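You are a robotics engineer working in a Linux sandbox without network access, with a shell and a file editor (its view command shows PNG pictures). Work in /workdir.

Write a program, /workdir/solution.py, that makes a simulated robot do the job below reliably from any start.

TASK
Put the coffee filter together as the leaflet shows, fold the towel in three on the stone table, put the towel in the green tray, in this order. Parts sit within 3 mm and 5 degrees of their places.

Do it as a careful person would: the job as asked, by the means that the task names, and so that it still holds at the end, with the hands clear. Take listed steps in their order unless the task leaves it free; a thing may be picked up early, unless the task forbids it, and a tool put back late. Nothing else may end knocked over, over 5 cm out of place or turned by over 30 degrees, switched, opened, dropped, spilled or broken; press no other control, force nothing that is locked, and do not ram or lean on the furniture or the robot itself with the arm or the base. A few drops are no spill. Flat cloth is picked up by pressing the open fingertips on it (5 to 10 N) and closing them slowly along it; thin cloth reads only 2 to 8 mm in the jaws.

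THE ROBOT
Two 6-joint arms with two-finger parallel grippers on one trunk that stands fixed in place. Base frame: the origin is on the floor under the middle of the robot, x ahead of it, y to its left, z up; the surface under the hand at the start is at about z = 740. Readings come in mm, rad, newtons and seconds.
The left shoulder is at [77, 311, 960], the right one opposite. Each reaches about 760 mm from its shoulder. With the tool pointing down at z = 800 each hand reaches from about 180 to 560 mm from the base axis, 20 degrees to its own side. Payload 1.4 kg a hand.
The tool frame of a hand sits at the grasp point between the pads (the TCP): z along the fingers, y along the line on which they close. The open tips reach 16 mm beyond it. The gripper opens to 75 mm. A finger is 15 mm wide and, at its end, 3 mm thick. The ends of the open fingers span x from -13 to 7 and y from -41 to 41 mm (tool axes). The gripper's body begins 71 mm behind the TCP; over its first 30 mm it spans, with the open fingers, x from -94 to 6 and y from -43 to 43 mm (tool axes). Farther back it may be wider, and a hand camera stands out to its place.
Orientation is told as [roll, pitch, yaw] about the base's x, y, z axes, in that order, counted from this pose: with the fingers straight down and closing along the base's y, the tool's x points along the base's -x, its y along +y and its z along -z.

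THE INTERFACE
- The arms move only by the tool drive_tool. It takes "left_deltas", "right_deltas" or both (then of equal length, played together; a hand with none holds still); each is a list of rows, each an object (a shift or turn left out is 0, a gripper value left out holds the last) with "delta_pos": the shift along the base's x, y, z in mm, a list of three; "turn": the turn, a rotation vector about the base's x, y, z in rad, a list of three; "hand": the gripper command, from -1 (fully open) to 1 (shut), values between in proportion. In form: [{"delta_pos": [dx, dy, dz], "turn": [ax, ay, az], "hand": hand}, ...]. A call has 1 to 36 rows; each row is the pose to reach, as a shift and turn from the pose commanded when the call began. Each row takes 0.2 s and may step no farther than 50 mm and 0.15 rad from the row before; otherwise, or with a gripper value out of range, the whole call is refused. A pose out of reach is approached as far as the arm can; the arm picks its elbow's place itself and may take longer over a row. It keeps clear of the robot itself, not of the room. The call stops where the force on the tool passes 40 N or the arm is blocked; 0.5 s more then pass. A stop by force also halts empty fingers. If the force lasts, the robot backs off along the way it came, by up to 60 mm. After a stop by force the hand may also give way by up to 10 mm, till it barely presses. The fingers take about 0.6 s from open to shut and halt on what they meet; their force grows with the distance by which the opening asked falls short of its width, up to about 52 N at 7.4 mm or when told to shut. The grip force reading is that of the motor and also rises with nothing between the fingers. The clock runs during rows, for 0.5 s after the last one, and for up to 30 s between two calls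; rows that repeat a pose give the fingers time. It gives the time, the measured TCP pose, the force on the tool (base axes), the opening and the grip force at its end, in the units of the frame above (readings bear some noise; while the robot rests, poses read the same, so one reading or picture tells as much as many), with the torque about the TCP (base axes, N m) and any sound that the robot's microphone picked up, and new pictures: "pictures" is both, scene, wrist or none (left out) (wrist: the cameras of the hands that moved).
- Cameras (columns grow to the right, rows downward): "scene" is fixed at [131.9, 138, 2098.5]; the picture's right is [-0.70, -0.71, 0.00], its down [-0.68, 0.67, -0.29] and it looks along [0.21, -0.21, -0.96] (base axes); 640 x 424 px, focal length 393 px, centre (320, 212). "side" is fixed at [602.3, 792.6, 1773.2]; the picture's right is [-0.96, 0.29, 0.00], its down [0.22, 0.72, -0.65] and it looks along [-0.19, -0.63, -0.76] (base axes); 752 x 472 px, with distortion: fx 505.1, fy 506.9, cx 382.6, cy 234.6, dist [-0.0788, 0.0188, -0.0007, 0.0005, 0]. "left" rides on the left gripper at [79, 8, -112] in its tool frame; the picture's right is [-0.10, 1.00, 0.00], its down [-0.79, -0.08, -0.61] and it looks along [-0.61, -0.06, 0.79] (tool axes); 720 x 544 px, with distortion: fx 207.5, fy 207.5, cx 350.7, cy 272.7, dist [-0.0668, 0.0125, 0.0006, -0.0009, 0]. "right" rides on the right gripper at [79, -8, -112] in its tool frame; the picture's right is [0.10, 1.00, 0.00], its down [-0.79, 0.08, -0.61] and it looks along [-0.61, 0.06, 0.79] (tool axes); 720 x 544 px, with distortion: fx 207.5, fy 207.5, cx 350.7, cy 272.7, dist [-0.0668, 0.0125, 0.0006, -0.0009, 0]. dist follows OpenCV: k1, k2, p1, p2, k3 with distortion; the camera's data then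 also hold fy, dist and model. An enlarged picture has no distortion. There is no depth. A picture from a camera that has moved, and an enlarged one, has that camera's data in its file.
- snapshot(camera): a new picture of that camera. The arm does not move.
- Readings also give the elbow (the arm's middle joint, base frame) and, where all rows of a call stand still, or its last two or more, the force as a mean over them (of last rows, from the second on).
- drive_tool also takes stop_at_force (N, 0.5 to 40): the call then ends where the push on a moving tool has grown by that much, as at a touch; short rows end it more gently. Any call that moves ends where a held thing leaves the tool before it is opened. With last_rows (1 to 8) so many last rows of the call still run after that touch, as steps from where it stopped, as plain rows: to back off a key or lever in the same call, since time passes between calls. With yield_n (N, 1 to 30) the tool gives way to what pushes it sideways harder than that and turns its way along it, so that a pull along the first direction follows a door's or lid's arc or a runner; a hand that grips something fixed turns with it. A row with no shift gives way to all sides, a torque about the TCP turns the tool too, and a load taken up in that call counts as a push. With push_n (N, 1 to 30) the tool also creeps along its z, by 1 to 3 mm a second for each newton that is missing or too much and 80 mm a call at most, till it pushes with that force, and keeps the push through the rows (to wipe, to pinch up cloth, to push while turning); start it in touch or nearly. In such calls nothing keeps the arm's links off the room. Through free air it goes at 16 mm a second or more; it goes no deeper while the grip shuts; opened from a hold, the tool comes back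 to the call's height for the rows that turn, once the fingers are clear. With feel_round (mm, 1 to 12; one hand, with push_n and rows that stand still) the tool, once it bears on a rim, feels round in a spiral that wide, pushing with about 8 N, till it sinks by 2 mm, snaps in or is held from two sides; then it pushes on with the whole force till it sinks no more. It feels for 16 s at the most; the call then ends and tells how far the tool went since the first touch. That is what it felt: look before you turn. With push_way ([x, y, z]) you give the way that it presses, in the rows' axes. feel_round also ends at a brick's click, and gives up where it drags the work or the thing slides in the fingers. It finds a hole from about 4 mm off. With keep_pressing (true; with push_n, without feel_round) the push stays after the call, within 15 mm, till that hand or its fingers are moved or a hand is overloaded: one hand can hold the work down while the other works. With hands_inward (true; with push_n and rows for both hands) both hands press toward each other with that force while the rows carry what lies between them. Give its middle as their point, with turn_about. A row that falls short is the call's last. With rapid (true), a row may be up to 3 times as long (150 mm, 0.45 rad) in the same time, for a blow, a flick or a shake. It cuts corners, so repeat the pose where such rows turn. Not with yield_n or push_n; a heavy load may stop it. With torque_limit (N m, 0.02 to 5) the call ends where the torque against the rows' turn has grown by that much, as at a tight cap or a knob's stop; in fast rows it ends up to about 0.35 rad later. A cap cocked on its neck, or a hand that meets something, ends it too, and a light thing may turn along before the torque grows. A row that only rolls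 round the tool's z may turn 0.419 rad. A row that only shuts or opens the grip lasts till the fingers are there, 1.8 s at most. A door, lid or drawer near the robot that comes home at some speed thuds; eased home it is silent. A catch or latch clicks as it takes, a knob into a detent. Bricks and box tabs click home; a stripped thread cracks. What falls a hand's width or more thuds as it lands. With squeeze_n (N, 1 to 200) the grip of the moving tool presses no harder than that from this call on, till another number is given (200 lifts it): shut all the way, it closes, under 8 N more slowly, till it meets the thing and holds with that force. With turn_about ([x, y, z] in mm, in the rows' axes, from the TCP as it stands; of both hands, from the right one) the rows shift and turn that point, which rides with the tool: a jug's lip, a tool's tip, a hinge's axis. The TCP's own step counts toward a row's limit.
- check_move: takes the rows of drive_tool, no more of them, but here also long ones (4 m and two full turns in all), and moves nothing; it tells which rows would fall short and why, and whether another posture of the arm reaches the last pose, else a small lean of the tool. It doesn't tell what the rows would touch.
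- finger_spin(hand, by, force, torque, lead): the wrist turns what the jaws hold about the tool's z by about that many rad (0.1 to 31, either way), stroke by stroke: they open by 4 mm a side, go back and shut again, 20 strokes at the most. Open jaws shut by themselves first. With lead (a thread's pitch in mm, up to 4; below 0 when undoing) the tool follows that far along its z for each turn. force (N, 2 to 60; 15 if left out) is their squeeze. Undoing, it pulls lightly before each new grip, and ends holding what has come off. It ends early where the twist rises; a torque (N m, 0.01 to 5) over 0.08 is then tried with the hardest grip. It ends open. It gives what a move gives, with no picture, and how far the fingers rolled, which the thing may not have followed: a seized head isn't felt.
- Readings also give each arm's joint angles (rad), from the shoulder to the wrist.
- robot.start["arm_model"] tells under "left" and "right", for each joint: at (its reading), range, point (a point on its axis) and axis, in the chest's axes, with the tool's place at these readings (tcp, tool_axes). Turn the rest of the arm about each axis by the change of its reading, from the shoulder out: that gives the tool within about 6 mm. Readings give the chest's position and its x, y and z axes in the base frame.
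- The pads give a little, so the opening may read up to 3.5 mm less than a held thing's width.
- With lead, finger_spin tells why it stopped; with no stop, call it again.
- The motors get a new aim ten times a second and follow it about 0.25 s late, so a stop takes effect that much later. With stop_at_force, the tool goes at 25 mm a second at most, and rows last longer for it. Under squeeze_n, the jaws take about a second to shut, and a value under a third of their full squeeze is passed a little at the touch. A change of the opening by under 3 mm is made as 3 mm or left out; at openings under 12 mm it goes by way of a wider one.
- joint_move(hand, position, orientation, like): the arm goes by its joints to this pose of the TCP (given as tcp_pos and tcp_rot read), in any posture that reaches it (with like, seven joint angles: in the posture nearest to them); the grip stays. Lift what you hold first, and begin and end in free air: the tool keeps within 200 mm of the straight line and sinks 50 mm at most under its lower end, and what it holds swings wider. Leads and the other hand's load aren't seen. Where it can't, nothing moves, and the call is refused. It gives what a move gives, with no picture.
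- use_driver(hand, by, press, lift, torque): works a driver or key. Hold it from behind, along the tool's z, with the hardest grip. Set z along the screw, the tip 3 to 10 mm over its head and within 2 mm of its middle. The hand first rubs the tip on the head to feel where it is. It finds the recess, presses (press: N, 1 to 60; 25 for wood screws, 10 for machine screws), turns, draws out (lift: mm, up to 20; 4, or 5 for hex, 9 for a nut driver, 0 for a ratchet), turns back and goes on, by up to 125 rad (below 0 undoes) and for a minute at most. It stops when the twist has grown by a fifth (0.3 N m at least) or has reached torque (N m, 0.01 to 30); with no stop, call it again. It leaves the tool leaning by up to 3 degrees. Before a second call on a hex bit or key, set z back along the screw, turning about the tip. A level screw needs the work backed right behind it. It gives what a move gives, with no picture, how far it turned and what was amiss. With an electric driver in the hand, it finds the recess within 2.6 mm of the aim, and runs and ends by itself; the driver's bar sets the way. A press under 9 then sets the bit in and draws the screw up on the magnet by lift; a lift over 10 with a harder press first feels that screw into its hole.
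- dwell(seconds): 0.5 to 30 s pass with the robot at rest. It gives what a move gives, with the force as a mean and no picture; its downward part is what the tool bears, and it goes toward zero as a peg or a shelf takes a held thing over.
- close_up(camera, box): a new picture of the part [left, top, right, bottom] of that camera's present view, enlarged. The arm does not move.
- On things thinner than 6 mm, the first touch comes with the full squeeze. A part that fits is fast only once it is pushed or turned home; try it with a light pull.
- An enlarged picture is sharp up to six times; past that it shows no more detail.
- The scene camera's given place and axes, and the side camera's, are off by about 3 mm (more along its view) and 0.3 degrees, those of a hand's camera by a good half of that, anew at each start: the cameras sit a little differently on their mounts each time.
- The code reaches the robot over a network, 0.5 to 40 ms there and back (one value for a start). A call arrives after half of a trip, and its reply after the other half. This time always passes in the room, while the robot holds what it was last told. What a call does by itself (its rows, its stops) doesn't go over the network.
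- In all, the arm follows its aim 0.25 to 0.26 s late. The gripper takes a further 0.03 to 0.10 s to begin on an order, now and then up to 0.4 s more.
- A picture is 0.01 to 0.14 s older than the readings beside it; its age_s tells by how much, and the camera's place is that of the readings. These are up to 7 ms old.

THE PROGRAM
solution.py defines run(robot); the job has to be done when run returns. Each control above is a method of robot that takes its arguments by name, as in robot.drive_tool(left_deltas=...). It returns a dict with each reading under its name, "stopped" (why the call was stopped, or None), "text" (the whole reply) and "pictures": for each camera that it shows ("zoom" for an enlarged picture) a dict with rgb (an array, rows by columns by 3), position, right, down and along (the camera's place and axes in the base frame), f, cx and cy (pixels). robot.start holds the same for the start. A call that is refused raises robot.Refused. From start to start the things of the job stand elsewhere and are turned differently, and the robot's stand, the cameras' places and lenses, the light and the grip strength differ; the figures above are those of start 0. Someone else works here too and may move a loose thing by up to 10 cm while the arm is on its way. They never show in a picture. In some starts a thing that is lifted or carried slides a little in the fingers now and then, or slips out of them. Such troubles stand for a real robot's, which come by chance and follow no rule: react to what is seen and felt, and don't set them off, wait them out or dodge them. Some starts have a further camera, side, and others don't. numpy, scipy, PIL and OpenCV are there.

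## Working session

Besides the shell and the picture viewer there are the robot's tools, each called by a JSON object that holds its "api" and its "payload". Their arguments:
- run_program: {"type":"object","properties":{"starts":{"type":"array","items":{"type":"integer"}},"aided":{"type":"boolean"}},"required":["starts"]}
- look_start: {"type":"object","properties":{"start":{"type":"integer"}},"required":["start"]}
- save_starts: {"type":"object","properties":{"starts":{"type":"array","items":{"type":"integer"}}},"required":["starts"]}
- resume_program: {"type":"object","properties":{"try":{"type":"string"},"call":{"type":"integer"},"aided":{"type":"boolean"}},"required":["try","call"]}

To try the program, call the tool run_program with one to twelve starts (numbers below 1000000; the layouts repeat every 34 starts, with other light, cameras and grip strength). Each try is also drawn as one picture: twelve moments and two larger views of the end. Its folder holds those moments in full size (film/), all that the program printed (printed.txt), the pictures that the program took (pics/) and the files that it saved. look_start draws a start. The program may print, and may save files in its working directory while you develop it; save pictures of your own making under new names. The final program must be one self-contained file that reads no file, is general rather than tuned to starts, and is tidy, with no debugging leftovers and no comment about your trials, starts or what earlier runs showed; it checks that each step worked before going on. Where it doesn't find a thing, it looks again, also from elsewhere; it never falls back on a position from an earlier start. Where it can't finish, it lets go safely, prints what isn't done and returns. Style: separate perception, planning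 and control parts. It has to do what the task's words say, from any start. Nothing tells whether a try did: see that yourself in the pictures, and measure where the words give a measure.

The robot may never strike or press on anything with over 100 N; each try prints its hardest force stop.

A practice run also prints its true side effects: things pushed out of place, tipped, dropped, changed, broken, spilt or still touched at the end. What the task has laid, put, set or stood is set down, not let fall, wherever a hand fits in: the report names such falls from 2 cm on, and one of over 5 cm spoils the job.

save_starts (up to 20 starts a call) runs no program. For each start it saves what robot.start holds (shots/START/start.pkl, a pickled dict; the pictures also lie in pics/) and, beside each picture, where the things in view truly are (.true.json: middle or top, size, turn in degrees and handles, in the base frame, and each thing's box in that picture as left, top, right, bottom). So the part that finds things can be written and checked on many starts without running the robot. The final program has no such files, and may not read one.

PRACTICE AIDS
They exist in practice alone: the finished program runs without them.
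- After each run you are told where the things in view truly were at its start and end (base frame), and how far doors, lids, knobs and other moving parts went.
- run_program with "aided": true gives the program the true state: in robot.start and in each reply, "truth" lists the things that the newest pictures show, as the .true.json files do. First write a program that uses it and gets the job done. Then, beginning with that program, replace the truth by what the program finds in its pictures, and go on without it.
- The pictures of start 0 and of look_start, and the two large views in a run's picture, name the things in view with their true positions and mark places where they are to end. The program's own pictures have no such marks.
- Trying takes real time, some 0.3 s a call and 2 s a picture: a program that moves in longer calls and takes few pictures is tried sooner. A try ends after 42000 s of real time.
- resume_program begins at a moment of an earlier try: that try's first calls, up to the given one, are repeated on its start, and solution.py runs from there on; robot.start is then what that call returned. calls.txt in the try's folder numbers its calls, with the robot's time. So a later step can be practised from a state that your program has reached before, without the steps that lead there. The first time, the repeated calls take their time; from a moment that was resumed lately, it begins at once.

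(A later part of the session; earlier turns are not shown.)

```bash
cd /workdir; cat src/fa_plan_filter.py src/fb_plan_towel.py
```

```text
# ======================================================================== planning: the filter

PAD = np.array([-2.0, 0.0, 9.0])
CLEARANCE = 35.0
PLATFORM_X, PLATFORM_Z = 175.0, 858.0


def jaw_width(kind):
    return min(kind.grip_width + 22, FULL_OPENING)


def post_gap(points, posts):
    """The distance of points from the posts and from the robot's platform."""
    x, y, z = np.moveaxis(points, -1, 0)
    gaps = [outside(np.hypot(x - px, y - py) - radius, z - top) for px, py, radius, top in posts]
    return np.min(gaps + [outside(x - PLATFORM_X, z - PLATFORM_Z)], axis=0)


def hand_gap(position, axes, opening, posts):
    """The least gap round a hand with its jaws at this opening."""
    half = opening / 2
    balls = np.array([(-3, half + 1, 9, 8), (-5, half + 2, -10, 11), (-10, half + 2, -38, 17), (-22, half + 2, -22, 12),
                      (-45, half + 2, -48, 16), (-20, 25, -88, 24), (-72, 25, -88, 24), (-42, 0, -125, 62),
                      (*CAMERA, 28)])
    balls = np.r_[balls, balls * [1, -1, 1, 1]]
    middles = position[..., None, :] + np.swapaxes(axes @ balls[:, :3].T, -1, -2)
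    return np.min(post_gap(middles, posts) - balls[:, 3], axis=-1)


def in_sight(position, axes, point, posts):
    """Whether the camera of a hand in this pose has a free view of a point."""
    eye = position + axes @ CAMERA
    ray = point + (eye - point)[..., None, :] * np.linspace(0.1, 0.9, 17)[:, None]
    return post_gap(ray, [post for post in posts if norm(point[:2] - post[:2]) > 20]).min(axis=-1) > 3


class FilterPlanner:
    """Chooses the cup's site, and how the hand is turned to take and to set each part."""

    TILTS = np.arange(-0.6, 1.11, 0.1)[:, None]
    TURNS = np.linspace(-1.8, 1.8, 19)

    def __init__(self, arms, tray, board):
        self.arms, self.board, self.room = arms, board, Room(tray, board)
        self.arm = min(arms.values(), key=lambda arm: norm(arm.kinematics.base - board.middle))

    def holds(self, part, others, lift):
        """Hand attitudes on a part, by tilt and turn, and the worth of each from its seat up to lift."""
        yaws = self.arm.kinematics.bearing(part.centre) + self.TURNS
        axes = turn_onto(UP, part.axis) @ attitude(0.0, -self.TILTS, yaws)
        worth, posts = [], [other.post() for other in others]
        for level in (0.0, lift):
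            position = part.point(part.kind.grip_level + level) - axes @ PAD
            space = np.nan_to_num(self.room.ball_space(self.arm, arm_balls(self.arm, position, axes)))
            room = np.minimum(hand_gap(position, axes, jaw_width(part.kind), posts), space - 3)
            worth.append(np.where(self.arm.reaches(position, axes) & (room > 0), np.minimum(room, 12), -np.inf))
        return axes, (np.min(worth, axis=0) + 6 * in_sight(position, axes, part.centre, posts)
                      - 20 * abs(self.TILTS - 0.3) - 2 * abs(self.TURNS))

    def grasps(self, part, goal, others):
        """Pairs of attitudes in which the hand takes a part and sets it in its goal, the best first."""
        under = [other for other in others if norm((other.centre - goal.centre)[:2]) < 20]
        entry = max([other.point(other.kind.height)[2] - goal.point(0)[2] for other in under] + [0.0])
        take, take_worth = self.holds(part, others, CLEARANCE)
        give, give_worth = self.holds(goal, [other for other in others if other not in under], entry + CLEARANCE)
        worth = take_worth + give_worth.max(axis=1, keepdims=True)
        if under:
            worth[(self.TILTS[:, 0] < 0.15) | (self.TILTS[:, 0] > (0.75 if part.kind is CHAMBER else 0.55))] = -np.inf
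        order = zip(*np.unravel_index(np.argsort(-worth, axis=None), worth.shape))
        return [(take[i, j], give[i, give_worth[i].argmax()]) for i, j in order if np.isfinite(worth[i, j])]

    def standing(self, kind, xy):
        return Part(kind, at(xy, (BOARD_Z if self.board.distance(xy) < 0 else TABLE_Z) + kind.level))

    def likeness(self, part, foot):
        """How well a fit shows, and how well its height suits a part with its foot so high over the ground."""
        ground = part.point(0) - foot * UP
        on_board = (part.tilt < 0.07 or foot) and self.board.distance(ground) < 3
        error = part.lowest - foot - (BOARD_Z if on_board else TABLE_Z)
        return part.seen - (error / 12) ** 2 - (part.tilt > 0.5)

    def stands_firm(self, cup):
        """Whether the cup stands level and clear of the board's edge, even if it is nudged outward."""
        outward = heading(self.arm.kinematics.bearing(cup.centre))
        edges = self.board.distance(cup.point(0)[:2] + np.outer([0, 10], outward))
        return cup.tilt < 0.06 and (edges.max() < -14 or edges.min() > 30)

    def can_build(self, cup, others):
        """Whether the hand can set the other parts on the cup where it stands."""
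        tilts = abs(self.TILTS[:, 0] - 0.35) < 0.2
        return self.stands_firm(cup) and all(
            np.isfinite(self.holds(seated(kind, cup), others, CLEARANCE + 25)[1][tilts]).any() for kind in (CHAMBER, LID))

    def drawback(self, cup):
        """How far a site is from the arm's steadiest reach, and how much it is in the towel's way."""
        xy = cup.point(0)[:2]
        lane_side = np.sign(self.board.local(self.room.tray.middle)[1])
        return max(abs(norm(xy - self.arm.kinematics.base) - 360) - 50, 0) + max(lane_side * self.board.local(xy)[1], 0)

    def spots(self, part, others):
        """A part as it would stand on the free spots of the board, the nearest or, for the cup, the best first."""
        spots = [self.standing(part.kind, xy) for xy in self.board.point(*np.mgrid[-125:126:8, -40:41:8].reshape(2, -1))
                 if all(norm(xy - other.post()[:2]) > other.post()[2] + part.kind.radius + 15 for other in others)]
        return sorted(spots, key=lambda spot: norm((spot.point(0) - part.point(0))[:2])
                      + (8 * self.drawback(spot) - 2 * min(-self.board.distance(spot.centre), 35) if part.kind is CUP else 0))

    def look_routes(self, point, z, others):
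        """Routes to poses from which the hand's camera looks down on a point at a slant, from several sides."""
        bearing, posts = self.arm.kinematics.bearing(point), [other.post() for other in others]
        for turn in (0, 0.8, -0.8, 1.5, -1.5):
            for back in (10, 60, -30, 110):
                way = [stance(point[:2] - back * heading(bearing + turn), z, bearing + turn)]
                route = Route(self.room, self.arms, {self.arm.side: way}, 45.0, 0.25)
                if route.lack <= 0 and in_sight(*(poses[-1] for poses in route.poses[self.arm.side]), point, posts):
                    yield route
                    break


def seated(kind, cup):
    """A part of this kind in its place on the cup."""
    return Part(kind, cup.point(kind.seat + kind.level), cup.axis)


# ======================================================================== planning: the towel

THIRD = TOWEL_LENGTH / 3
CORNER_HANG_Z, HEM_HANG_Z = TABLE_Z + 470, TABLE_Z + TOWEL_LENGTH + 5
NEAR = -2 * THIRD
OTHER = {"left": "right", "right": "left"}


def hang_depth(span):
    """How far the towel hangs from two corners held this far apart."""
    return min(TOWEL_LENGTH, TOWEL_LENGTH * TOWEL_WIDTH / (span + 45)) - 20


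class Pinch:
    """A pinch at the towel's outline.

    The outer finger lands beside the cloth, a little lower than the inner one, which lands on it.
    A narrow tip is taken between both fingers.
    """

    GAP, BITE, ROLL, INSET = 10.0, 32.0, 0.05, 16.0

    def __init__(self, edge, yaw):
        self.edge, self.yaw = edge, yaw
        outer = edge.outward @ left_of(heading(yaw))
        if abs(outer) < 0.6:
            self.width, self.roll, self.xy = 62.0, 0.0, edge.point - 28 * edge.outward
        else:
            bite = self.BITE + (0 if edge.flat else 6)
            self.width, self.roll = self.GAP + bite, -self.ROLL * np.sign(outer)
            self.xy = edge.point - edge.outward * (bite - self.GAP) / 2
            if edge.flat:
                self.xy = self.xy - edge.body * (STRIPE_INSET - self.INSET)

    def deeper(self):
        """The pinch for another try, farther into the cloth."""
        other = copy.copy(self)
        other.xy = self.xy - (4 if self.edge.flat else 12) * self.edge.outward
        return other

    def at(self, z):
        return stance(self.xy, z, self.yaw, self.roll)

    def way(self):
        return [self.at(z) for z in (TRAVEL_Z, TABLE_Z + 45, TABLE_Z + 10)]


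class TowelPlanner:
    """Chooses where to take the towel, and its ways over the lane between the tray and the board."""

    def __init__(self, room, rig):
        self.room, self.rig, self.arms = room, rig, rig.arms
        self.missed = []
        self.lane = self.find_lane()

    def fits(self, ways, step=np.inf):
        route = Route(self.room, self.arms, ways, step)
        return route.lack <= 0 and (step == np.inf or route.arm_gap > 60 or self.rig.is_clear(route.paths()))

    def abreast(self, places, lane=None):
        """Ways of both hands side by side through places (along, aside, z, span)."""
        lane = lane or self.lane
        return {side: [stance(lane.point(along, aside + arm.sign * span / 2), z, lane.angle)
                       for along, aside, z, span in places] for side, arm in self.arms.items()}

    def through(self, side, places):
        """A way of one hand through places (xy, z), facing away from its shoulder."""
        return {side: [stance(xy, z, self.arms[side].kinematics.bearing(xy)) for xy, z in places]}

    def first_fit(self, choices, step=np.inf):
        ways = next((ways for ways in choices if self.fits(ways, step)), None)
        if ways is None:
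            raise Failure("the hands have no room to lay the towel")
        return ways

    def find_lane(self):
        """The roomiest strip for the towel; its middle is where the far edge is to lie."""
        table, lanes = self.room.table, []
        along = np.arange(-2 * THIRD - 20, 21, 20.0)
        for far, aside, turn in itertools.product(range(45, 130, 20), range(-150, 151, 10), (0, -0.08, 0.08)):
            lane = Rect(table.point(far, aside), table.angle + turn, 0, 0)
            points = lane.point(along, 0 * along)
            lane.width = 2 * min(self.room.tray.distance(points).min(), self.room.board.distance(points).min())
            if lane.width > TOWEL_WIDTH + 20:
                lanes.append((min(lane.width, 400) - 0.25 * abs(lane.middle[1]) - 200 * abs(turn) - 0.3 * abs(far - 85),
                              lane))
        span = TOWEL_WIDTH - 2 * Pinch.BITE
        places = (45, 0, HEM_HANG_Z, span), (10, 0, TABLE_Z, span + 40), (-2 * THIRD, 0, TABLE_Z, span)
        return next((lane for _, lane in sorted(lanes, key=by_worth, reverse=True)[:150]
                     if self.fits(self.abreast(places, lane))), None)

    def pinches(self, side, edge, exact=False):
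        """The pinches that this hand can make at an edge, the best first."""
        arm, found = self.arms[side], []
        bearing = arm.kinematics.bearing(edge.point)
        slants = {0: 0.0} if exact else {0: 0.0, 0.5: 0.5, -0.5: 0.5}
        if edge.breadth < 36:
            slants = {np.pi / 2: 0.0, np.pi / 2 + 0.4: 0.3, np.pi / 2 - 0.4: 0.3, 0: 0.6}
        for slant, flip in itertools.product(slants, (0, np.pi)):
            pinch = Pinch(edge, bearing + wrap(angle_of(edge.outward) - np.pi / 2 + slant + flip - bearing))
            fingers = pinch.xy + np.outer([-1, 1], left_of(heading(pinch.yaw))) * (pinch.width / 2 + 5)
            if abs(pinch.yaw - bearing) < 2.0 and self.room.floor_space(fingers).min() > 5:
                route = Route(self.room, self.arms, {side: [pinch.at(TABLE_Z)]}, np.inf)
                if route.lack <= 0:
                    found.append((route.tilts[side][-1] + slants[slant] + 0.2 * abs(pinch.yaw - bearing), pinch))
        return [pinch for _, pinch in sorted(found, key=by_worth)]

    def pinch_at(self, side, edge, other=None):
        """The best pinch at an edge, or None. With the other hand's stance, one from which both can lift."""
        for pinch in self.pinches(side, edge):
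            if self.fits({side: pinch.way()}, 60.0) and (other is None or any(
                    map(self.fits, self.gathers({side: pinch.at(TABLE_Z), OTHER[side]: other}, HEM_HANG_Z, 215)))):
                return pinch
        return None

    def first_pinch(self, cloth):
        """The hand and the pinch most likely to take the towel by one corner alone."""
        def worth(choice):
            side, edge = choice
            striped = any(norm(end.point - edge.point) < 40 for end in cloth.ends)
            far = norm(edge.point - self.arms[side].kinematics.base)
            return (edge.flat + 0.4 * striped - edge.breadth / 40 + norm(edge.point - cloth.middle) / 150
                    - max(far - 520, 0) / 200 + 0.2 * (side == "left")
                    - sum(norm(edge.point - point) < 30 for point in self.missed))

        for side, edge in sorted(itertools.product(SIDES, cloth.tips), key=worth, reverse=True):
            pinch = self.pinch_at(side, edge)
            if pinch:
                return side, pinch
        raise Failure("no hand can take the towel where it lies")

    def far_hem(self, cloth):
        """A short edge that lies flat and away from the robot, or None."""
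        return next((hem for hem in cloth.hems() if hem_frame(hem).along @ self.lane.along > 0.5), None)

    def hem_pinches(self, hem):
        """Untwisted pinches at both corners of a hem that lies away from the robot, or None."""
        pinches = {}
        for side, edge in zip(SIDES, hem):
            yaw = angle_of(edge.outward * self.arms[side].sign) - np.pi / 2
            pinches[side] = next((p for p in self.pinches(side, edge, True) if abs(wrap(p.yaw - yaw)) < 0.1), None)
        if all(pinches.values()) and self.fits({side: pinches[side].way() for side in SIDES}, 60.0):
            return pinches
        return None

    def gathers(self, stances, z, span):
        """Ways from these stances up and round till the hands stand abreast; they differ in when the hands turn."""
        left, right = (stances[side] for side in SIDES)
        middle, apart = (left + right)[:2] / 2, (left - right)[:2]
        turn = wrap(self.lane.angle + np.pi / 2 - angle_of(apart))
        level = max(left[2], right[2], TABLE_Z + 170)
        shares = (0.0, 0.2, 0.4, 0.6, 0.8, 1.0)
        for aside, *timing in itertools.product((0, -40, 40), *[(1.0, 0.3, 3.0)] * 2):
            ways = {}
            for (side, start), power in zip(stances.items(), timing):
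                ways[side] = [np.r_[start[:2], max(start[2], TABLE_Z + 70), start[3:]]]
                for u in shares:
                    half = heading(angle_of(apart) + u * turn) * (norm(apart) + u * u * (span - norm(apart))) / 2
                    xy = middle + u * (self.lane.point(-90, aside) - middle) + self.arms[side].sign * half
                    yaw = start[3] + u ** power * (self.lane.angle - start[3])
                    ways[side].append(stance(xy, level + u * (z - level), yaw, (1 - u) * start[4]))
            yield ways

    def lays(self, span):
        """Ways that lay the towel toward the robot from two holds this far apart."""
        depth = hang_depth(span)
        for near, aside, far in itertools.product((NEAR, NEAR + 30, NEAR + 60), (0, -30, 30, -60), (45, 15, -15)):
            yield self.abreast([(far, aside, TABLE_Z + depth + 25, span), (far - 70, aside, TABLE_Z + depth - 25, span),
                                (near, aside, TABLE_Z + max(depth - 250, 50), span)])

    def lookouts(self, side, xy):
        """Places from which a free hand sees the table round a point."""
        arm = self.arms[side]
        for aside, back in ((40, 0), (80, 20), (120, 50), (160, 90), (200, 130)):
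            spot = xy + arm.sign * aside * self.lane.across - back * heading(arm.kinematics.bearing(xy))
            yield self.through(side, [(spot, TRAVEL_Z)])

    def tail_line(self, side):
        """Where one hand can let the towel hang, and where to it then draws it, away from the other hand."""
        arm, lines = self.arms[side], []
        for along, aside, angle in itertools.product(range(-160, 1, 40), range(-120, 61, 30), (1.7, 2.0, 2.3, 2.6, 2.9)):
            first = self.lane.point(along, arm.sign * aside)
            last = first + 285 * heading(self.lane.angle + arm.sign * angle)
            points = np.linspace(first, last, 7)
            space = min(self.room.floor_space(points[:5]).min(), self.room.post_space(points).min() - 40,
                        -self.room.table.distance(last) + 30)
            reach = max(norm(first - other.kinematics.base) for other in self.arms.values())
            lines.append((min(space, 110) - max(reach - 470, 0) - 20 * abs(angle - 2.3), first, last))
        for _, first, last in sorted(lines, key=by_worth, reverse=True)[:60]:
            if self.fits(self.through(side, [(first, CORNER_HANG_Z), (last, TABLE_Z + 250), (last, TABLE_Z + 30)])):
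                return first, last
        raise Failure("there is no room to draw the towel out")

    def next_pinch(self, cloth, stances, older, cornered):
        """With the towel laid out from both hands: the hand that is to take a new hold, its pinch,
        and whether that corner shares a short edge with the corner in the other hand.
        """
        def partners(side, edge):
            way = stances[OTHER[side]][:2] - edge.point
            return (edge.flat and cornered[OTHER[side]] and unit(way) @ edge.outward < -0.88
                    and abs(norm(way) - TOWEL_WIDTH + 40) < 60)

        def worth(choice):
            side, edge = choice
            return (3 * partners(side, edge) + edge.flat + 0.4 * (side == older) - edge.breadth / 60
                    + self.lane.local(edge.point)[0] / 150)

        edges = cloth.tips + [edge for edge in cloth.ends if edge.flat and edge.bare > 0.5]
        choices = [(side, edge) for side in SIDES for edge in edges
                   if min(norm(edge.point - hold[:2]) for hold in stances.values()) > 110]
        for side, edge in sorted(choices, key=worth, reverse=True):
            pinch = self.pinch_at(side, edge, stances[OTHER[side]])
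            if pinch:
                return side, pinch, partners(side, edge)
        raise Failure("no corner of the towel can be taken")

    def tray_way(self, packet):
        """A hand, its pinch at one end of the folded towel, and its way on to the towel's place in the tray."""
        tray = self.room.tray
        for side, end in sorted(itertools.product(SIDES, (1, -1)), key=lambda choice: norm(
                packet.point(100 * choice[1], 0) + tray.middle - 2 * self.arms[choice[0]].kinematics.base)):
            edge = Edge(packet.point(end * TOWEL_WIDTH / 2, 0), end * packet.along)
            for pinch, sense, lean in itertools.product(self.pinches(side, edge, True), (-1, 1), (0, 0.25, 0.5)):
                draw = sense * tray.along * np.sign(tray.along @ self.lane.along)
                yaw = pinch.yaw + wrap(angle_of(draw) - angle_of(edge.outward))
                roll = lean * np.sign(left_of(heading(yaw)) @ (tray.middle - self.arms[side].kinematics.base))
                last, top = TOWEL_WIDTH / 2 - Pinch.BITE, TRAY_FLOOR_Z + TOWEL_WIDTH
                way = [stance(pinch.xy - 10 * edge.outward, TABLE_Z + 70, pinch.yaw),
                       stance(pinch.xy - 70 * edge.outward, top + 25, pinch.yaw)]
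                way += [stance(tray.middle + s * draw, z, yaw, share * roll) for s, z, share in (
                    (-150, top + 25, sense < 0), (-150, top - 20, sense < 0), (-110, top - 55, sense < 0),
                    (last - 25, TRAY_FLOOR_Z + 45, 0), (last, TRAY_FLOOR_Z + 14, 0))]
                if self.fits({side: pinch.way() + way}, 60.0):
                    return side, pinch, way
        raise Failure("no hand can take the towel to the tray")
```

```bash
cd /workdir; cat src/g_control.py src/h_job.py src/k_cloth.py
```

```text
# ======================================================================== control

class Arm:
    """One arm: its readings, its true pose and an estimate of the pose last commanded."""

    FRICTION = np.array([0.0015, 0.005, 0.003, 0.013, 0.011, 0.013])

    def __init__(self, side, start):
        self.side, self.sign = side, 1.0 if side == "left" else -1.0
        self.kinematics = Kinematics(start["arm_model"][side], start["chest position"], start["chest axes"])
        self.errors = ArmErrors(self.kinematics)
        self.lean, self.lead, self.unsure = np.zeros(6), np.zeros(6), True
        self.read(start)
        self.aim = self.pose

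    def read(self, reply):
        self.joints = np.array(reply[self.side + "_joint angles"], float)[Kinematics.JOINTS]
        self.read_pose = (np.array(reply[self.side + "_tcp_pos"], float), attitude(*reply[self.side + "_tcp_rot"]))
        self.opening = float(reply[self.side + "_opening"])
        self.force = np.array(reply[self.side + "_contact_force"], float)

    @property
    def angles(self):
        return self.joints + self.errors.shift(self.joints, self.lean)

    @property
    def pose(self):
        return self.kinematics.forward(self.angles)

    def reaches(self, position, axes, margin=0.08):
        """For each pose, whether all joints keep this margin to the ends of their ranges."""
        q = self.kinematics.inverse(position, axes) - self.errors.values[:6]
        low, high = self.kinematics.limits.T
        bent = q[..., 2] > self.kinematics.straight_elbow + 0.2 + 2.5 * margin
        return bent & np.all((q > low + margin) & (q < high - margin), axis=-1)

    def angles_for(self, position, axes):
        """The true joint angles for a pose, with the fingers leaning outward where only that reaches."""
        hinge = at(-left_of(heading(self.kinematics.bearing(position))), 0)
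        choices = Rotation.from_rotvec(np.arange(0.0, 1.0, 0.02)[:, None] * hinge).as_matrix() @ axes
        good = self.reaches(position, choices, 0.0)
        if not good.any():
            raise Failure(f"the {self.side} hand cannot reach {np.round(position).tolist()}")
        return self.kinematics.inverse(position, choices[good.argmax()])

    def reading_for(self, angles, lean):
        return angles - self.errors.shift(angles - self.errors.values[:6], lean)

    def least_tilt(self, point, yaw, own=np.zeros(3), margin=0.08):
        """The least outward tilt at which the tool's point own reaches each point; inf if none does."""
        tilts = np.arange(0.0, 1.55, 0.05)
        axes = attitude(0.0, -tilts, np.asarray(yaw)[..., None])
        good = self.reaches(np.asarray(point)[..., None, :] - axes @ own, axes, margin)
        return np.where(good.any(-1), tilts[good.argmax(-1)], np.inf)

    def commands(self, path, reversal):
        """Joint commands along a path, each led by the friction that the joint will meet."""
        q, lean, lead, plan = self.angles, self.lean, self.lead, []
        for position, axes, _ in path:
            goal = self.angles_for(position, axes)
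            new_lean = np.clip(lean + (goal - q) / (0.001 + 0.15 * self.FRICTION), -1, 1)
            lead = lead + reversal * (new_lean - lean) * self.FRICTION
            q, lean = goal, new_lean
            plan.append((self.reading_for(goal, lean) + lead, lean))
        return plan

    def arrived(self, command, lean, moved, plain):
        """Update the friction estimate after a call that ended at this command."""
        expected = lean * self.FRICTION
        surprise = command - self.joints - expected
        odd = not plain or np.any(abs(surprise) > 0.02 + self.FRICTION)
        self.lean = lean
        self.lead = expected if odd or self.unsure else expected + np.where(moved, 0.5, 1.0) * surprise
        self.unsure = odd


def line(start, position=None, axes=None, opening=None, step=40.0, count=None):
    """Waypoints (position, axes, opening) on the straight way from start."""
    position = start[0] if position is None else np.asarray(position, float)
    turn = np.zeros(3) if axes is None else rotvec(axes @ start[1].T)
    count = count or int(max(1, np.ceil(norm(position - start[0]) / step), np.ceil(norm(turn) / 0.12)))
    return [(start[0] + (position - start[0]) * i / count, rotation(turn * i / count) @ start[1], opening)
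            for i in range(1, count + 1)]


def through(start, poses, step=40.0):
    """Waypoints from start through poses given as (position, axes) or (position, axes, opening)."""
    path = []
    for pose in poses:
        path += line(path[-1] if path else start, *pose, step=step)
    return path


def stretched(path, count):
    """The same path in count waypoints."""
    poses = []
    for u in np.linspace(0, len(path) - 1, count + 1)[1:]:
        (p0, r0, _), (p1, r1, opening) = path[int(u)], path[int(np.ceil(u))]
        poses.append((p0 + (p1 - p0) * (u % 1), rotation(rotvec(r1 @ r0.T) * (u % 1)) @ r0, opening))
    return poses


class Rig:
    """The robot's arms and cameras, in true poses."""

    def __init__(self, robot):
        self.robot = robot
        self.arms = {side: Arm(side, robot.start) for side in SIDES}
        self.scene_error = np.zeros(6)
        self.lenses = {name: View(robot.start["pictures"][name]) for name in SIDES + ("scene",)}
        for side, arm in self.arms.items():
            position, axes = arm.read_pose
            self.lenses[side] = self.lenses[side].moved(axes.T, -axes.T @ position)
        self.stopped, self.cut_short, self.still = None, False, True

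    def take(self, reply):
        for arm in self.arms.values():
            arm.read(reply)
        self.cut_short = bool(reply["stopped"]) or "stopped in row" in reply["text"]
        self.stopped, self.still = reply["stopped"], False

    def rest(self):
        """Let the arms come to rest, so that a picture fits the readings."""
        if not self.still:
            self.take(self.robot.dwell(seconds=0.5))
            self.still = True

    @staticmethod
    def rows(arm, commands, openings):
        p0, r0 = arm.kinematics.forward(arm.joints + arm.lead)
        rows = []
        for command, opening in zip(commands, openings):
            position, axes = arm.kinematics.forward(command)
            rows.append({"delta_pos": (position - p0).tolist(), "turn": rotvec(axes @ r0.T).tolist()})
            if opening is not None:
                rows[-1]["hand"] = float(np.clip(1 - 2 * opening / FULL_OPENING, -1, 1))
        return rows

    def schedule(self, paths, reversal):
        """For each arm (command, lean, opening) per row, with steps that are too long divided."""
        count = max(len(path) for path in paths.values())
        plans, parts = {}, np.ones(count, int)
        for side, path in paths.items():
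            arm = self.arms[side]
            path = path + path[-1:] * (count - len(path))
            plans[side] = [(arm.joints + arm.lead, arm.lean, None)] + [
                (command, lean, point[2]) for (command, lean), point in zip(arm.commands(path, reversal), path)]
            poses = [arm.kinematics.forward(entry[0]) for entry in plans[side]]
            for i, ((p0, r0), (p1, r1)) in enumerate(zip(poses, poses[1:])):
                size = max(norm(p1 - p0) / 49, norm(rotvec(r1 @ r0.T)) / 0.147)
                parts[i] = max(parts[i], 1 if size < 1 else np.ceil(1.2 * size))
        return {side: [(a[0] + (b[0] - a[0]) * (k + 1) / n, b[1], b[2])
                       for a, b, n in zip(plan, plan[1:], parts) for k in range(n)] for side, plan in plans.items()}

    def play(self, paths, reversal=1.0, **options):
        """Move the hands along their paths together; tells whether they got to the ends."""
        plans = self.schedule(paths, reversal)
        count, whole = len(next(iter(plans.values()))), True
        size = int(np.ceil(count / np.ceil(count / 36)))
        for first in range(0, count, size):
            chunks = {side: plan[first:first + size] for side, plan in plans.items()}
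            before = {side: self.arms[side].joints for side in chunks}
            rows = {side + "_deltas": self.rows(self.arms[side], [c[0] for c in chunk], [c[2] for c in chunk])
                    for side, chunk in chunks.items()}
            self.take(self.robot.drive_tool(**rows, **options))
            for side, chunk in chunks.items():
                arm = self.arms[side]
                gaps = [norm(entry[0] - arm.joints) for entry in chunk]
                short = self.cut_short or norm(arm.kinematics.forward(chunk[-1][0])[0] - arm.read_pose[0]) > 25
                command, lean, _ = chunk[int(np.argmin(gaps))] if short else chunk[-1]
                arm.arrived(command, lean, abs(arm.joints - before[side]) > 0.003, not short)
                whole &= not short
            if not whole:
                break
        for side, path in paths.items():
            self.arms[side].aim = path[-1][:2] if whole else self.arms[side].pose
        return whole

    def move(self, side, position=None, axes=None, opening=None, step=40.0, **options):
        return self.play({side: line(self.arms[side].aim, position, axes, opening, step)}, **options)

    def move_all(self, poses, step=40.0, **options):
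        """Take several hands through their poses, in step with each other from pose to pose."""
        paths = {side: [] for side in poses}
        for goals in zip(*poses.values()):
            starts = {side: paths[side][-1] if paths[side] else self.arms[side].aim for side in poses}
            count = max(len(line(starts[side], *goal, step=step)) for side, goal in zip(poses, goals))
            for side, goal in zip(poses, goals):
                paths[side] += line(starts[side], *goal, count=count)
        return self.play(paths, **options)

    def settle(self, poses, tolerance=1.5, tries=3):
        """Work off what friction has left between the hands and their poses."""
        for _ in range(tries):
            paths = {}
            for side, (position, axes) in poses.items():
                p, r = self.arms[side].pose
                if norm(p - position) > tolerance or norm(rotvec(r @ axes.T)) > 0.012 * tolerance:
                    self.arms[side].unsure = True
                    self.arms[side].lead = self.arms[side].lean * Arm.FRICTION
                    paths[side] = line((p, r), position, axes, step=15.0)
            if not paths:
                break
            self.play(paths, reversal=0.75)

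    def shift(self, side, way, **options):
        """Move a hand by this much from where it truly is, without turning it."""
        start = self.arms[side].pose
        return self.play({side: line(start, start[0] + way, step=10.0)}, **options)

    def nudge(self, side, own, goal, tolerance, tries=4):
        """Bring the tool's point own to the goal with the three stiff joints alone."""
        arm = self.arms[side]
        for attempt in range(tries):
            self.rest()
            position, axes, points, hinges = arm.kinematics.chain(arm.angles)
            point = position + axes @ own
            if norm((goal - point) * [1, 1, 0.6]) < tolerance:
                break
            step = np.linalg.solve(np.cross(hinges[:3], point - points[:3]).T, goal - point)
            self.play({side: [(*arm.kinematics.forward(arm.angles + np.r_[step, 0, 0, 0]), None)]},
                      reversal=0.7 if attempt == 0 else 0.35)

    def stand(self, openings, **options):
        """Work the fingers through these openings (None holds) with no step of the arms."""
        rows = {side + "_deltas": [{} if w is None else {"hand": float(np.clip(1 - 2 * w / FULL_OPENING, -1, 1))}
                                   for w in widths] for side, widths in openings.items()}
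        self.take(self.robot.drive_tool(**rows, **options))
        if "push_n" in options:
            for side in openings:
                arm = self.arms[side]
                arm.aim, arm.unsure = arm.pose, True

    def is_clear(self, paths):
        """Whether the robot itself finds these paths free and in reach."""
        rows = {}
        for side, path in paths.items():
            arm = self.arms[side]
            commands = [command for command, _ in arm.commands(path[::-1][::1 + len(path) // 36][::-1], 0.0)]
            rows[side + "_deltas"] = self.rows(arm, commands, [None] * len(commands))
        return "short" not in self.robot.check_move(**rows)["text"]

    def true_view(self, camera, view):
        if camera == "scene":
            return correct_scene(view, self.scene_error)
        arm = self.arms[camera]
        return arm.errors.correct(view, arm.joints, arm.lean)

    def lens(self, camera):
        """A camera as it now truly stands, without a new picture."""
        if camera == "scene":
            return self.true_view(camera, self.lenses[camera])
        position, axes = self.arms[camera].read_pose
        return self.true_view(camera, self.lenses[camera].moved(axes, position))

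    def raw_picture(self, camera):
        self.rest()
        return View(self.robot.snapshot(camera=camera)["pictures"][camera])

    def picture(self, camera):
        return self.true_view(camera, self.raw_picture(camera))

    def close_up(self, camera, points):
        """An enlarged picture that holds these points, as far as the camera sees them."""
        self.rest()
        lens = self.lens(camera)
        pixels = np.clip(lens.project(points), 0, lens.size)
        low, high = pixels.min(0), pixels.max(0)
        half = lens.size * np.clip(np.max((high - low) / lens.size), 1 / 6, 0.95) / 2
        middle = np.clip((low + high) / 2, half, lens.size - half)
        box = [int(round(v)) for v in np.r_[middle - half, middle + half]]
        return self.true_view(camera, View(self.robot.close_up(camera=camera, box=box)["pictures"]["zoom"]))


def around(point, radius):
    """Points that bound a ball."""
    return np.asarray(point, float) + radius * np.r_[np.eye(3), -np.eye(3)]


# ======================================================================== the job: common steps

SAFE_Z = TRAVEL_Z + FINGERTIP[2]


class Bench:
    """The rig and what is known of the table."""

    def __init__(self, rig):
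        self.rig = rig
        self.table, self.slabs, self.posts, self.table_colours = None, {}, [], {}

    @property
    def room(self):
        return Room(self.table, self.slab("tray"), self.slab("board"), self.posts)

    def slab(self, name):
        return Rect(self.slabs[name][:2], self.slabs[name][2], *SLABS[name][0])

    def find_again(self, view):
        """Follow the tray and the board to where a scene picture shows them; tells whether one has moved."""
        moved = False
        for name in SLABS:
            place = find_slab(view, name)
            if place is not None and self.slab(name).distance(Rect(place[:2], place[2], *SLABS[name][0]).corners()).max() > 5:
                self.slabs[name], moved = place, True
        return moved

    def rest_pose(self, side):
        arm = self.rig.arms[side]
        return at(arm.kinematics.base + [115, 30 * arm.sign], 1030), attitude(0.0, -0.35, 0.0)

    def way_up(self, side):
        """A pose straight above the hand, clear of all that stands on the table."""
        arm = self.rig.arms[side]
        position, axes = arm.aim
        if position[2] >= SAFE_Z:
            return position, axes
        return np.array([max(position[0], 270.0), position[1], SAFE_Z]), axes

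    def park(self, sides=SIDES):
        """Draw the hands back over the platform, out of the scene camera's view of the table."""
        sides = [side for side in sides if norm(self.rig.arms[side].aim[0] - self.rest_pose(side)[0]) > 20]
        if sides:
            self.rig.move_all({side: [self.way_up(side), self.rest_pose(side)] for side in sides}, step=46.0)

    def survey_poses(self, side):
        """Varied hand poses from which the camera sees the tray and the board."""
        arm = self.rig.arms[side]
        middle = np.mean([place[:2] for place in self.slabs.values()], axis=0)
        bearing = np.clip(arm.kinematics.bearing(middle), -0.85, 0.85)
        poses = []
        for swing, reach, z, tilt, turn in ((0.0, 290, 960, 0.05, 0.35), (-0.45, 330, 885, 0.0, -0.3),
                                            (-0.4, 420, 900, 0.0, 0.6), (-0.15, 510, 930, 0.4, 0.9),
                                            (0.1, 490, 940, 0.35, -0.1), (0.15, 400, 885, -0.1, -0.4),
                                            (0.1, 340, 900, 0.0, 0.8)):
            direction = bearing - arm.sign * swing
            position = at(arm.kinematics.base + reach * heading(direction), z)
            position[0] = max(position[0], 280.0)
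            yaw = direction + arm.sign * turn
            tilt = max(tilt, arm.least_tilt(position, yaw, margin=0.15))
            if tilt < 1.0:
                poses.append((position, attitude(0.0, -tilt, yaw)))
        return poses

    def calibrate(self):
        """Find the tray and the board, and with them the errors of the arms and the scene camera."""
        rig = self.rig
        self.park()
        scene = rig.raw_picture("scene")
        self.slabs = {name: find_slab(scene, name) for name in SLABS}
        shots = []
        for side in SIDES:
            arm = rig.arms[side]
            for pose in self.survey_poses(side):
                rig.move(side, *pose, step=46.0)
                view = rig.raw_picture(side)
                shots.append((view, side, arm.joints, arm.lean))
            self.table_colours[side] = np.median([table_colour(shot[0]) for shot in shots if shot[1] == side], axis=0)
            self.park([side])
        self.table_colours["scene"] = table_colour(scene)
        errors, rig.scene_error, self.slabs, misfit = calibrate(
            {side: arm.kinematics for side, arm in rig.arms.items()}, [scene], shots, self.slabs)
        for side, arm in rig.arms.items():
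            arm.errors = errors[side]
            arm.aim = arm.pose
        self.table = table_frame(self.slab("tray"), self.slab("board"))
        return misfit, scene, shots


# ======================================================================== control: cloth

class ClothHands:
    """Pinching and carrying cloth."""

    def __init__(self, bench):
        self.bench, self.rig, self.arms = bench, bench.rig, bench.rig.arms

    def tip(self, side):
        position, axes = self.arms[side].pose
        return position + axes @ FINGERTIP

    def stance(self, side):
        return stance(self.tip(side), self.tip(side)[2], yaw_of(self.arms[side].aim[1]))

    def raised(self, side, z):
        """The hand's stance, at this height if that is higher."""
        here = self.stance(side)
        return np.r_[here[:2], max(here[2], z), here[3:]]

    def span(self):
        return norm(self.tip("left") - self.tip("right"))

    def tension(self):
        """The pull between the hands, as the swing joints feel it, which have the least friction."""
        swings = {side: left_of(heading(arm.kinematics.bearing(self.tip(side)))) for side, arm in self.arms.items()}
        shares = np.array([swings[side] @ unit(self.tip(OTHER[side]) - self.tip(side))[:2] for side in SIDES])
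        return shares @ [swings[side] @ self.arms[side].force[:2] for side in SIDES] / (shares @ shares)

    def holding(self, sides=SIDES):
        return [side for side in sides if 0.6 < self.arms[side].opening < 28]

    def carry(self, ways, step=40.0, openings=None, best_tilt=0.1, **options):
        """Follow the ways, also after the cloth has slipped; tells whether the hands got to the ends."""
        route = Route(self.bench.room, self.arms, ways, step, best_tilt)
        if route.lack > Route.MARGIN:
            raise Failure("there is no clear way for the hands")
        paths = route.paths(openings)
        for _ in range(4):
            if self.rig.play(paths, **options):
                return True
            if self.rig.stopped or not self.rig.cut_short:
                break
            gaps = sum(np.linalg.norm([p for p, _, _ in path] - self.arms[side].pose[0], axis=1)
                       for side, path in paths.items())
            paths = {side: path[int(gaps.argmin()):] for side, path in paths.items()}
        return False

    def press(self, widths, squeeze):
        """Press the fingertips down while the fingers go through these openings."""
        for _ in range(4):
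            self.rig.stand(widths, push_n=7.0, push_way=[0, 0, -1], squeeze_n=squeeze)
            if not self.rig.cut_short:
                break
            widths = {side: [0.0, 0.0] for side in widths}

    def close(self, pinches):
        """Close the fingers slowly along the cloth, and harder where it has not yet folded up between them."""
        self.rig.settle({side: self.arms[side].aim for side in pinches}, 2.0, 1)
        self.press({side: [pinch.width] * 3 + list(np.linspace(pinch.width, 0, 8)[1:])
                    for side, pinch in pinches.items()}, 15.0)
        stiff = [side for side in pinches if self.arms[side].opening > 8]
        if stiff:
            self.press({side: [0.0] * 2 for side in stiff}, 32.0)

    def pinch(self, pinches):
        """Make the pinches; gives the hands that then hold cloth."""
        if self.carry({side: pinch.way() for side, pinch in pinches.items()}, (45.0, 40.0, 14.0),
                      {side: pinch.width for side, pinch in pinches.items()}):
            self.close(pinches)
        return self.holding(pinches)

    def let_go(self, sides, width=45.0):
        self.rig.stand({side: [width] * 2 for side in sides})
        self.carry({side: [stance(self.tip(side), z, yaw_of(self.arms[side].aim[1]))
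                           for z in (self.tip(side)[2] + 25, max(TRAVEL_Z, self.tip(side)[2] + 30))]
                    for side in sides}, (15.0, 45.0))
```

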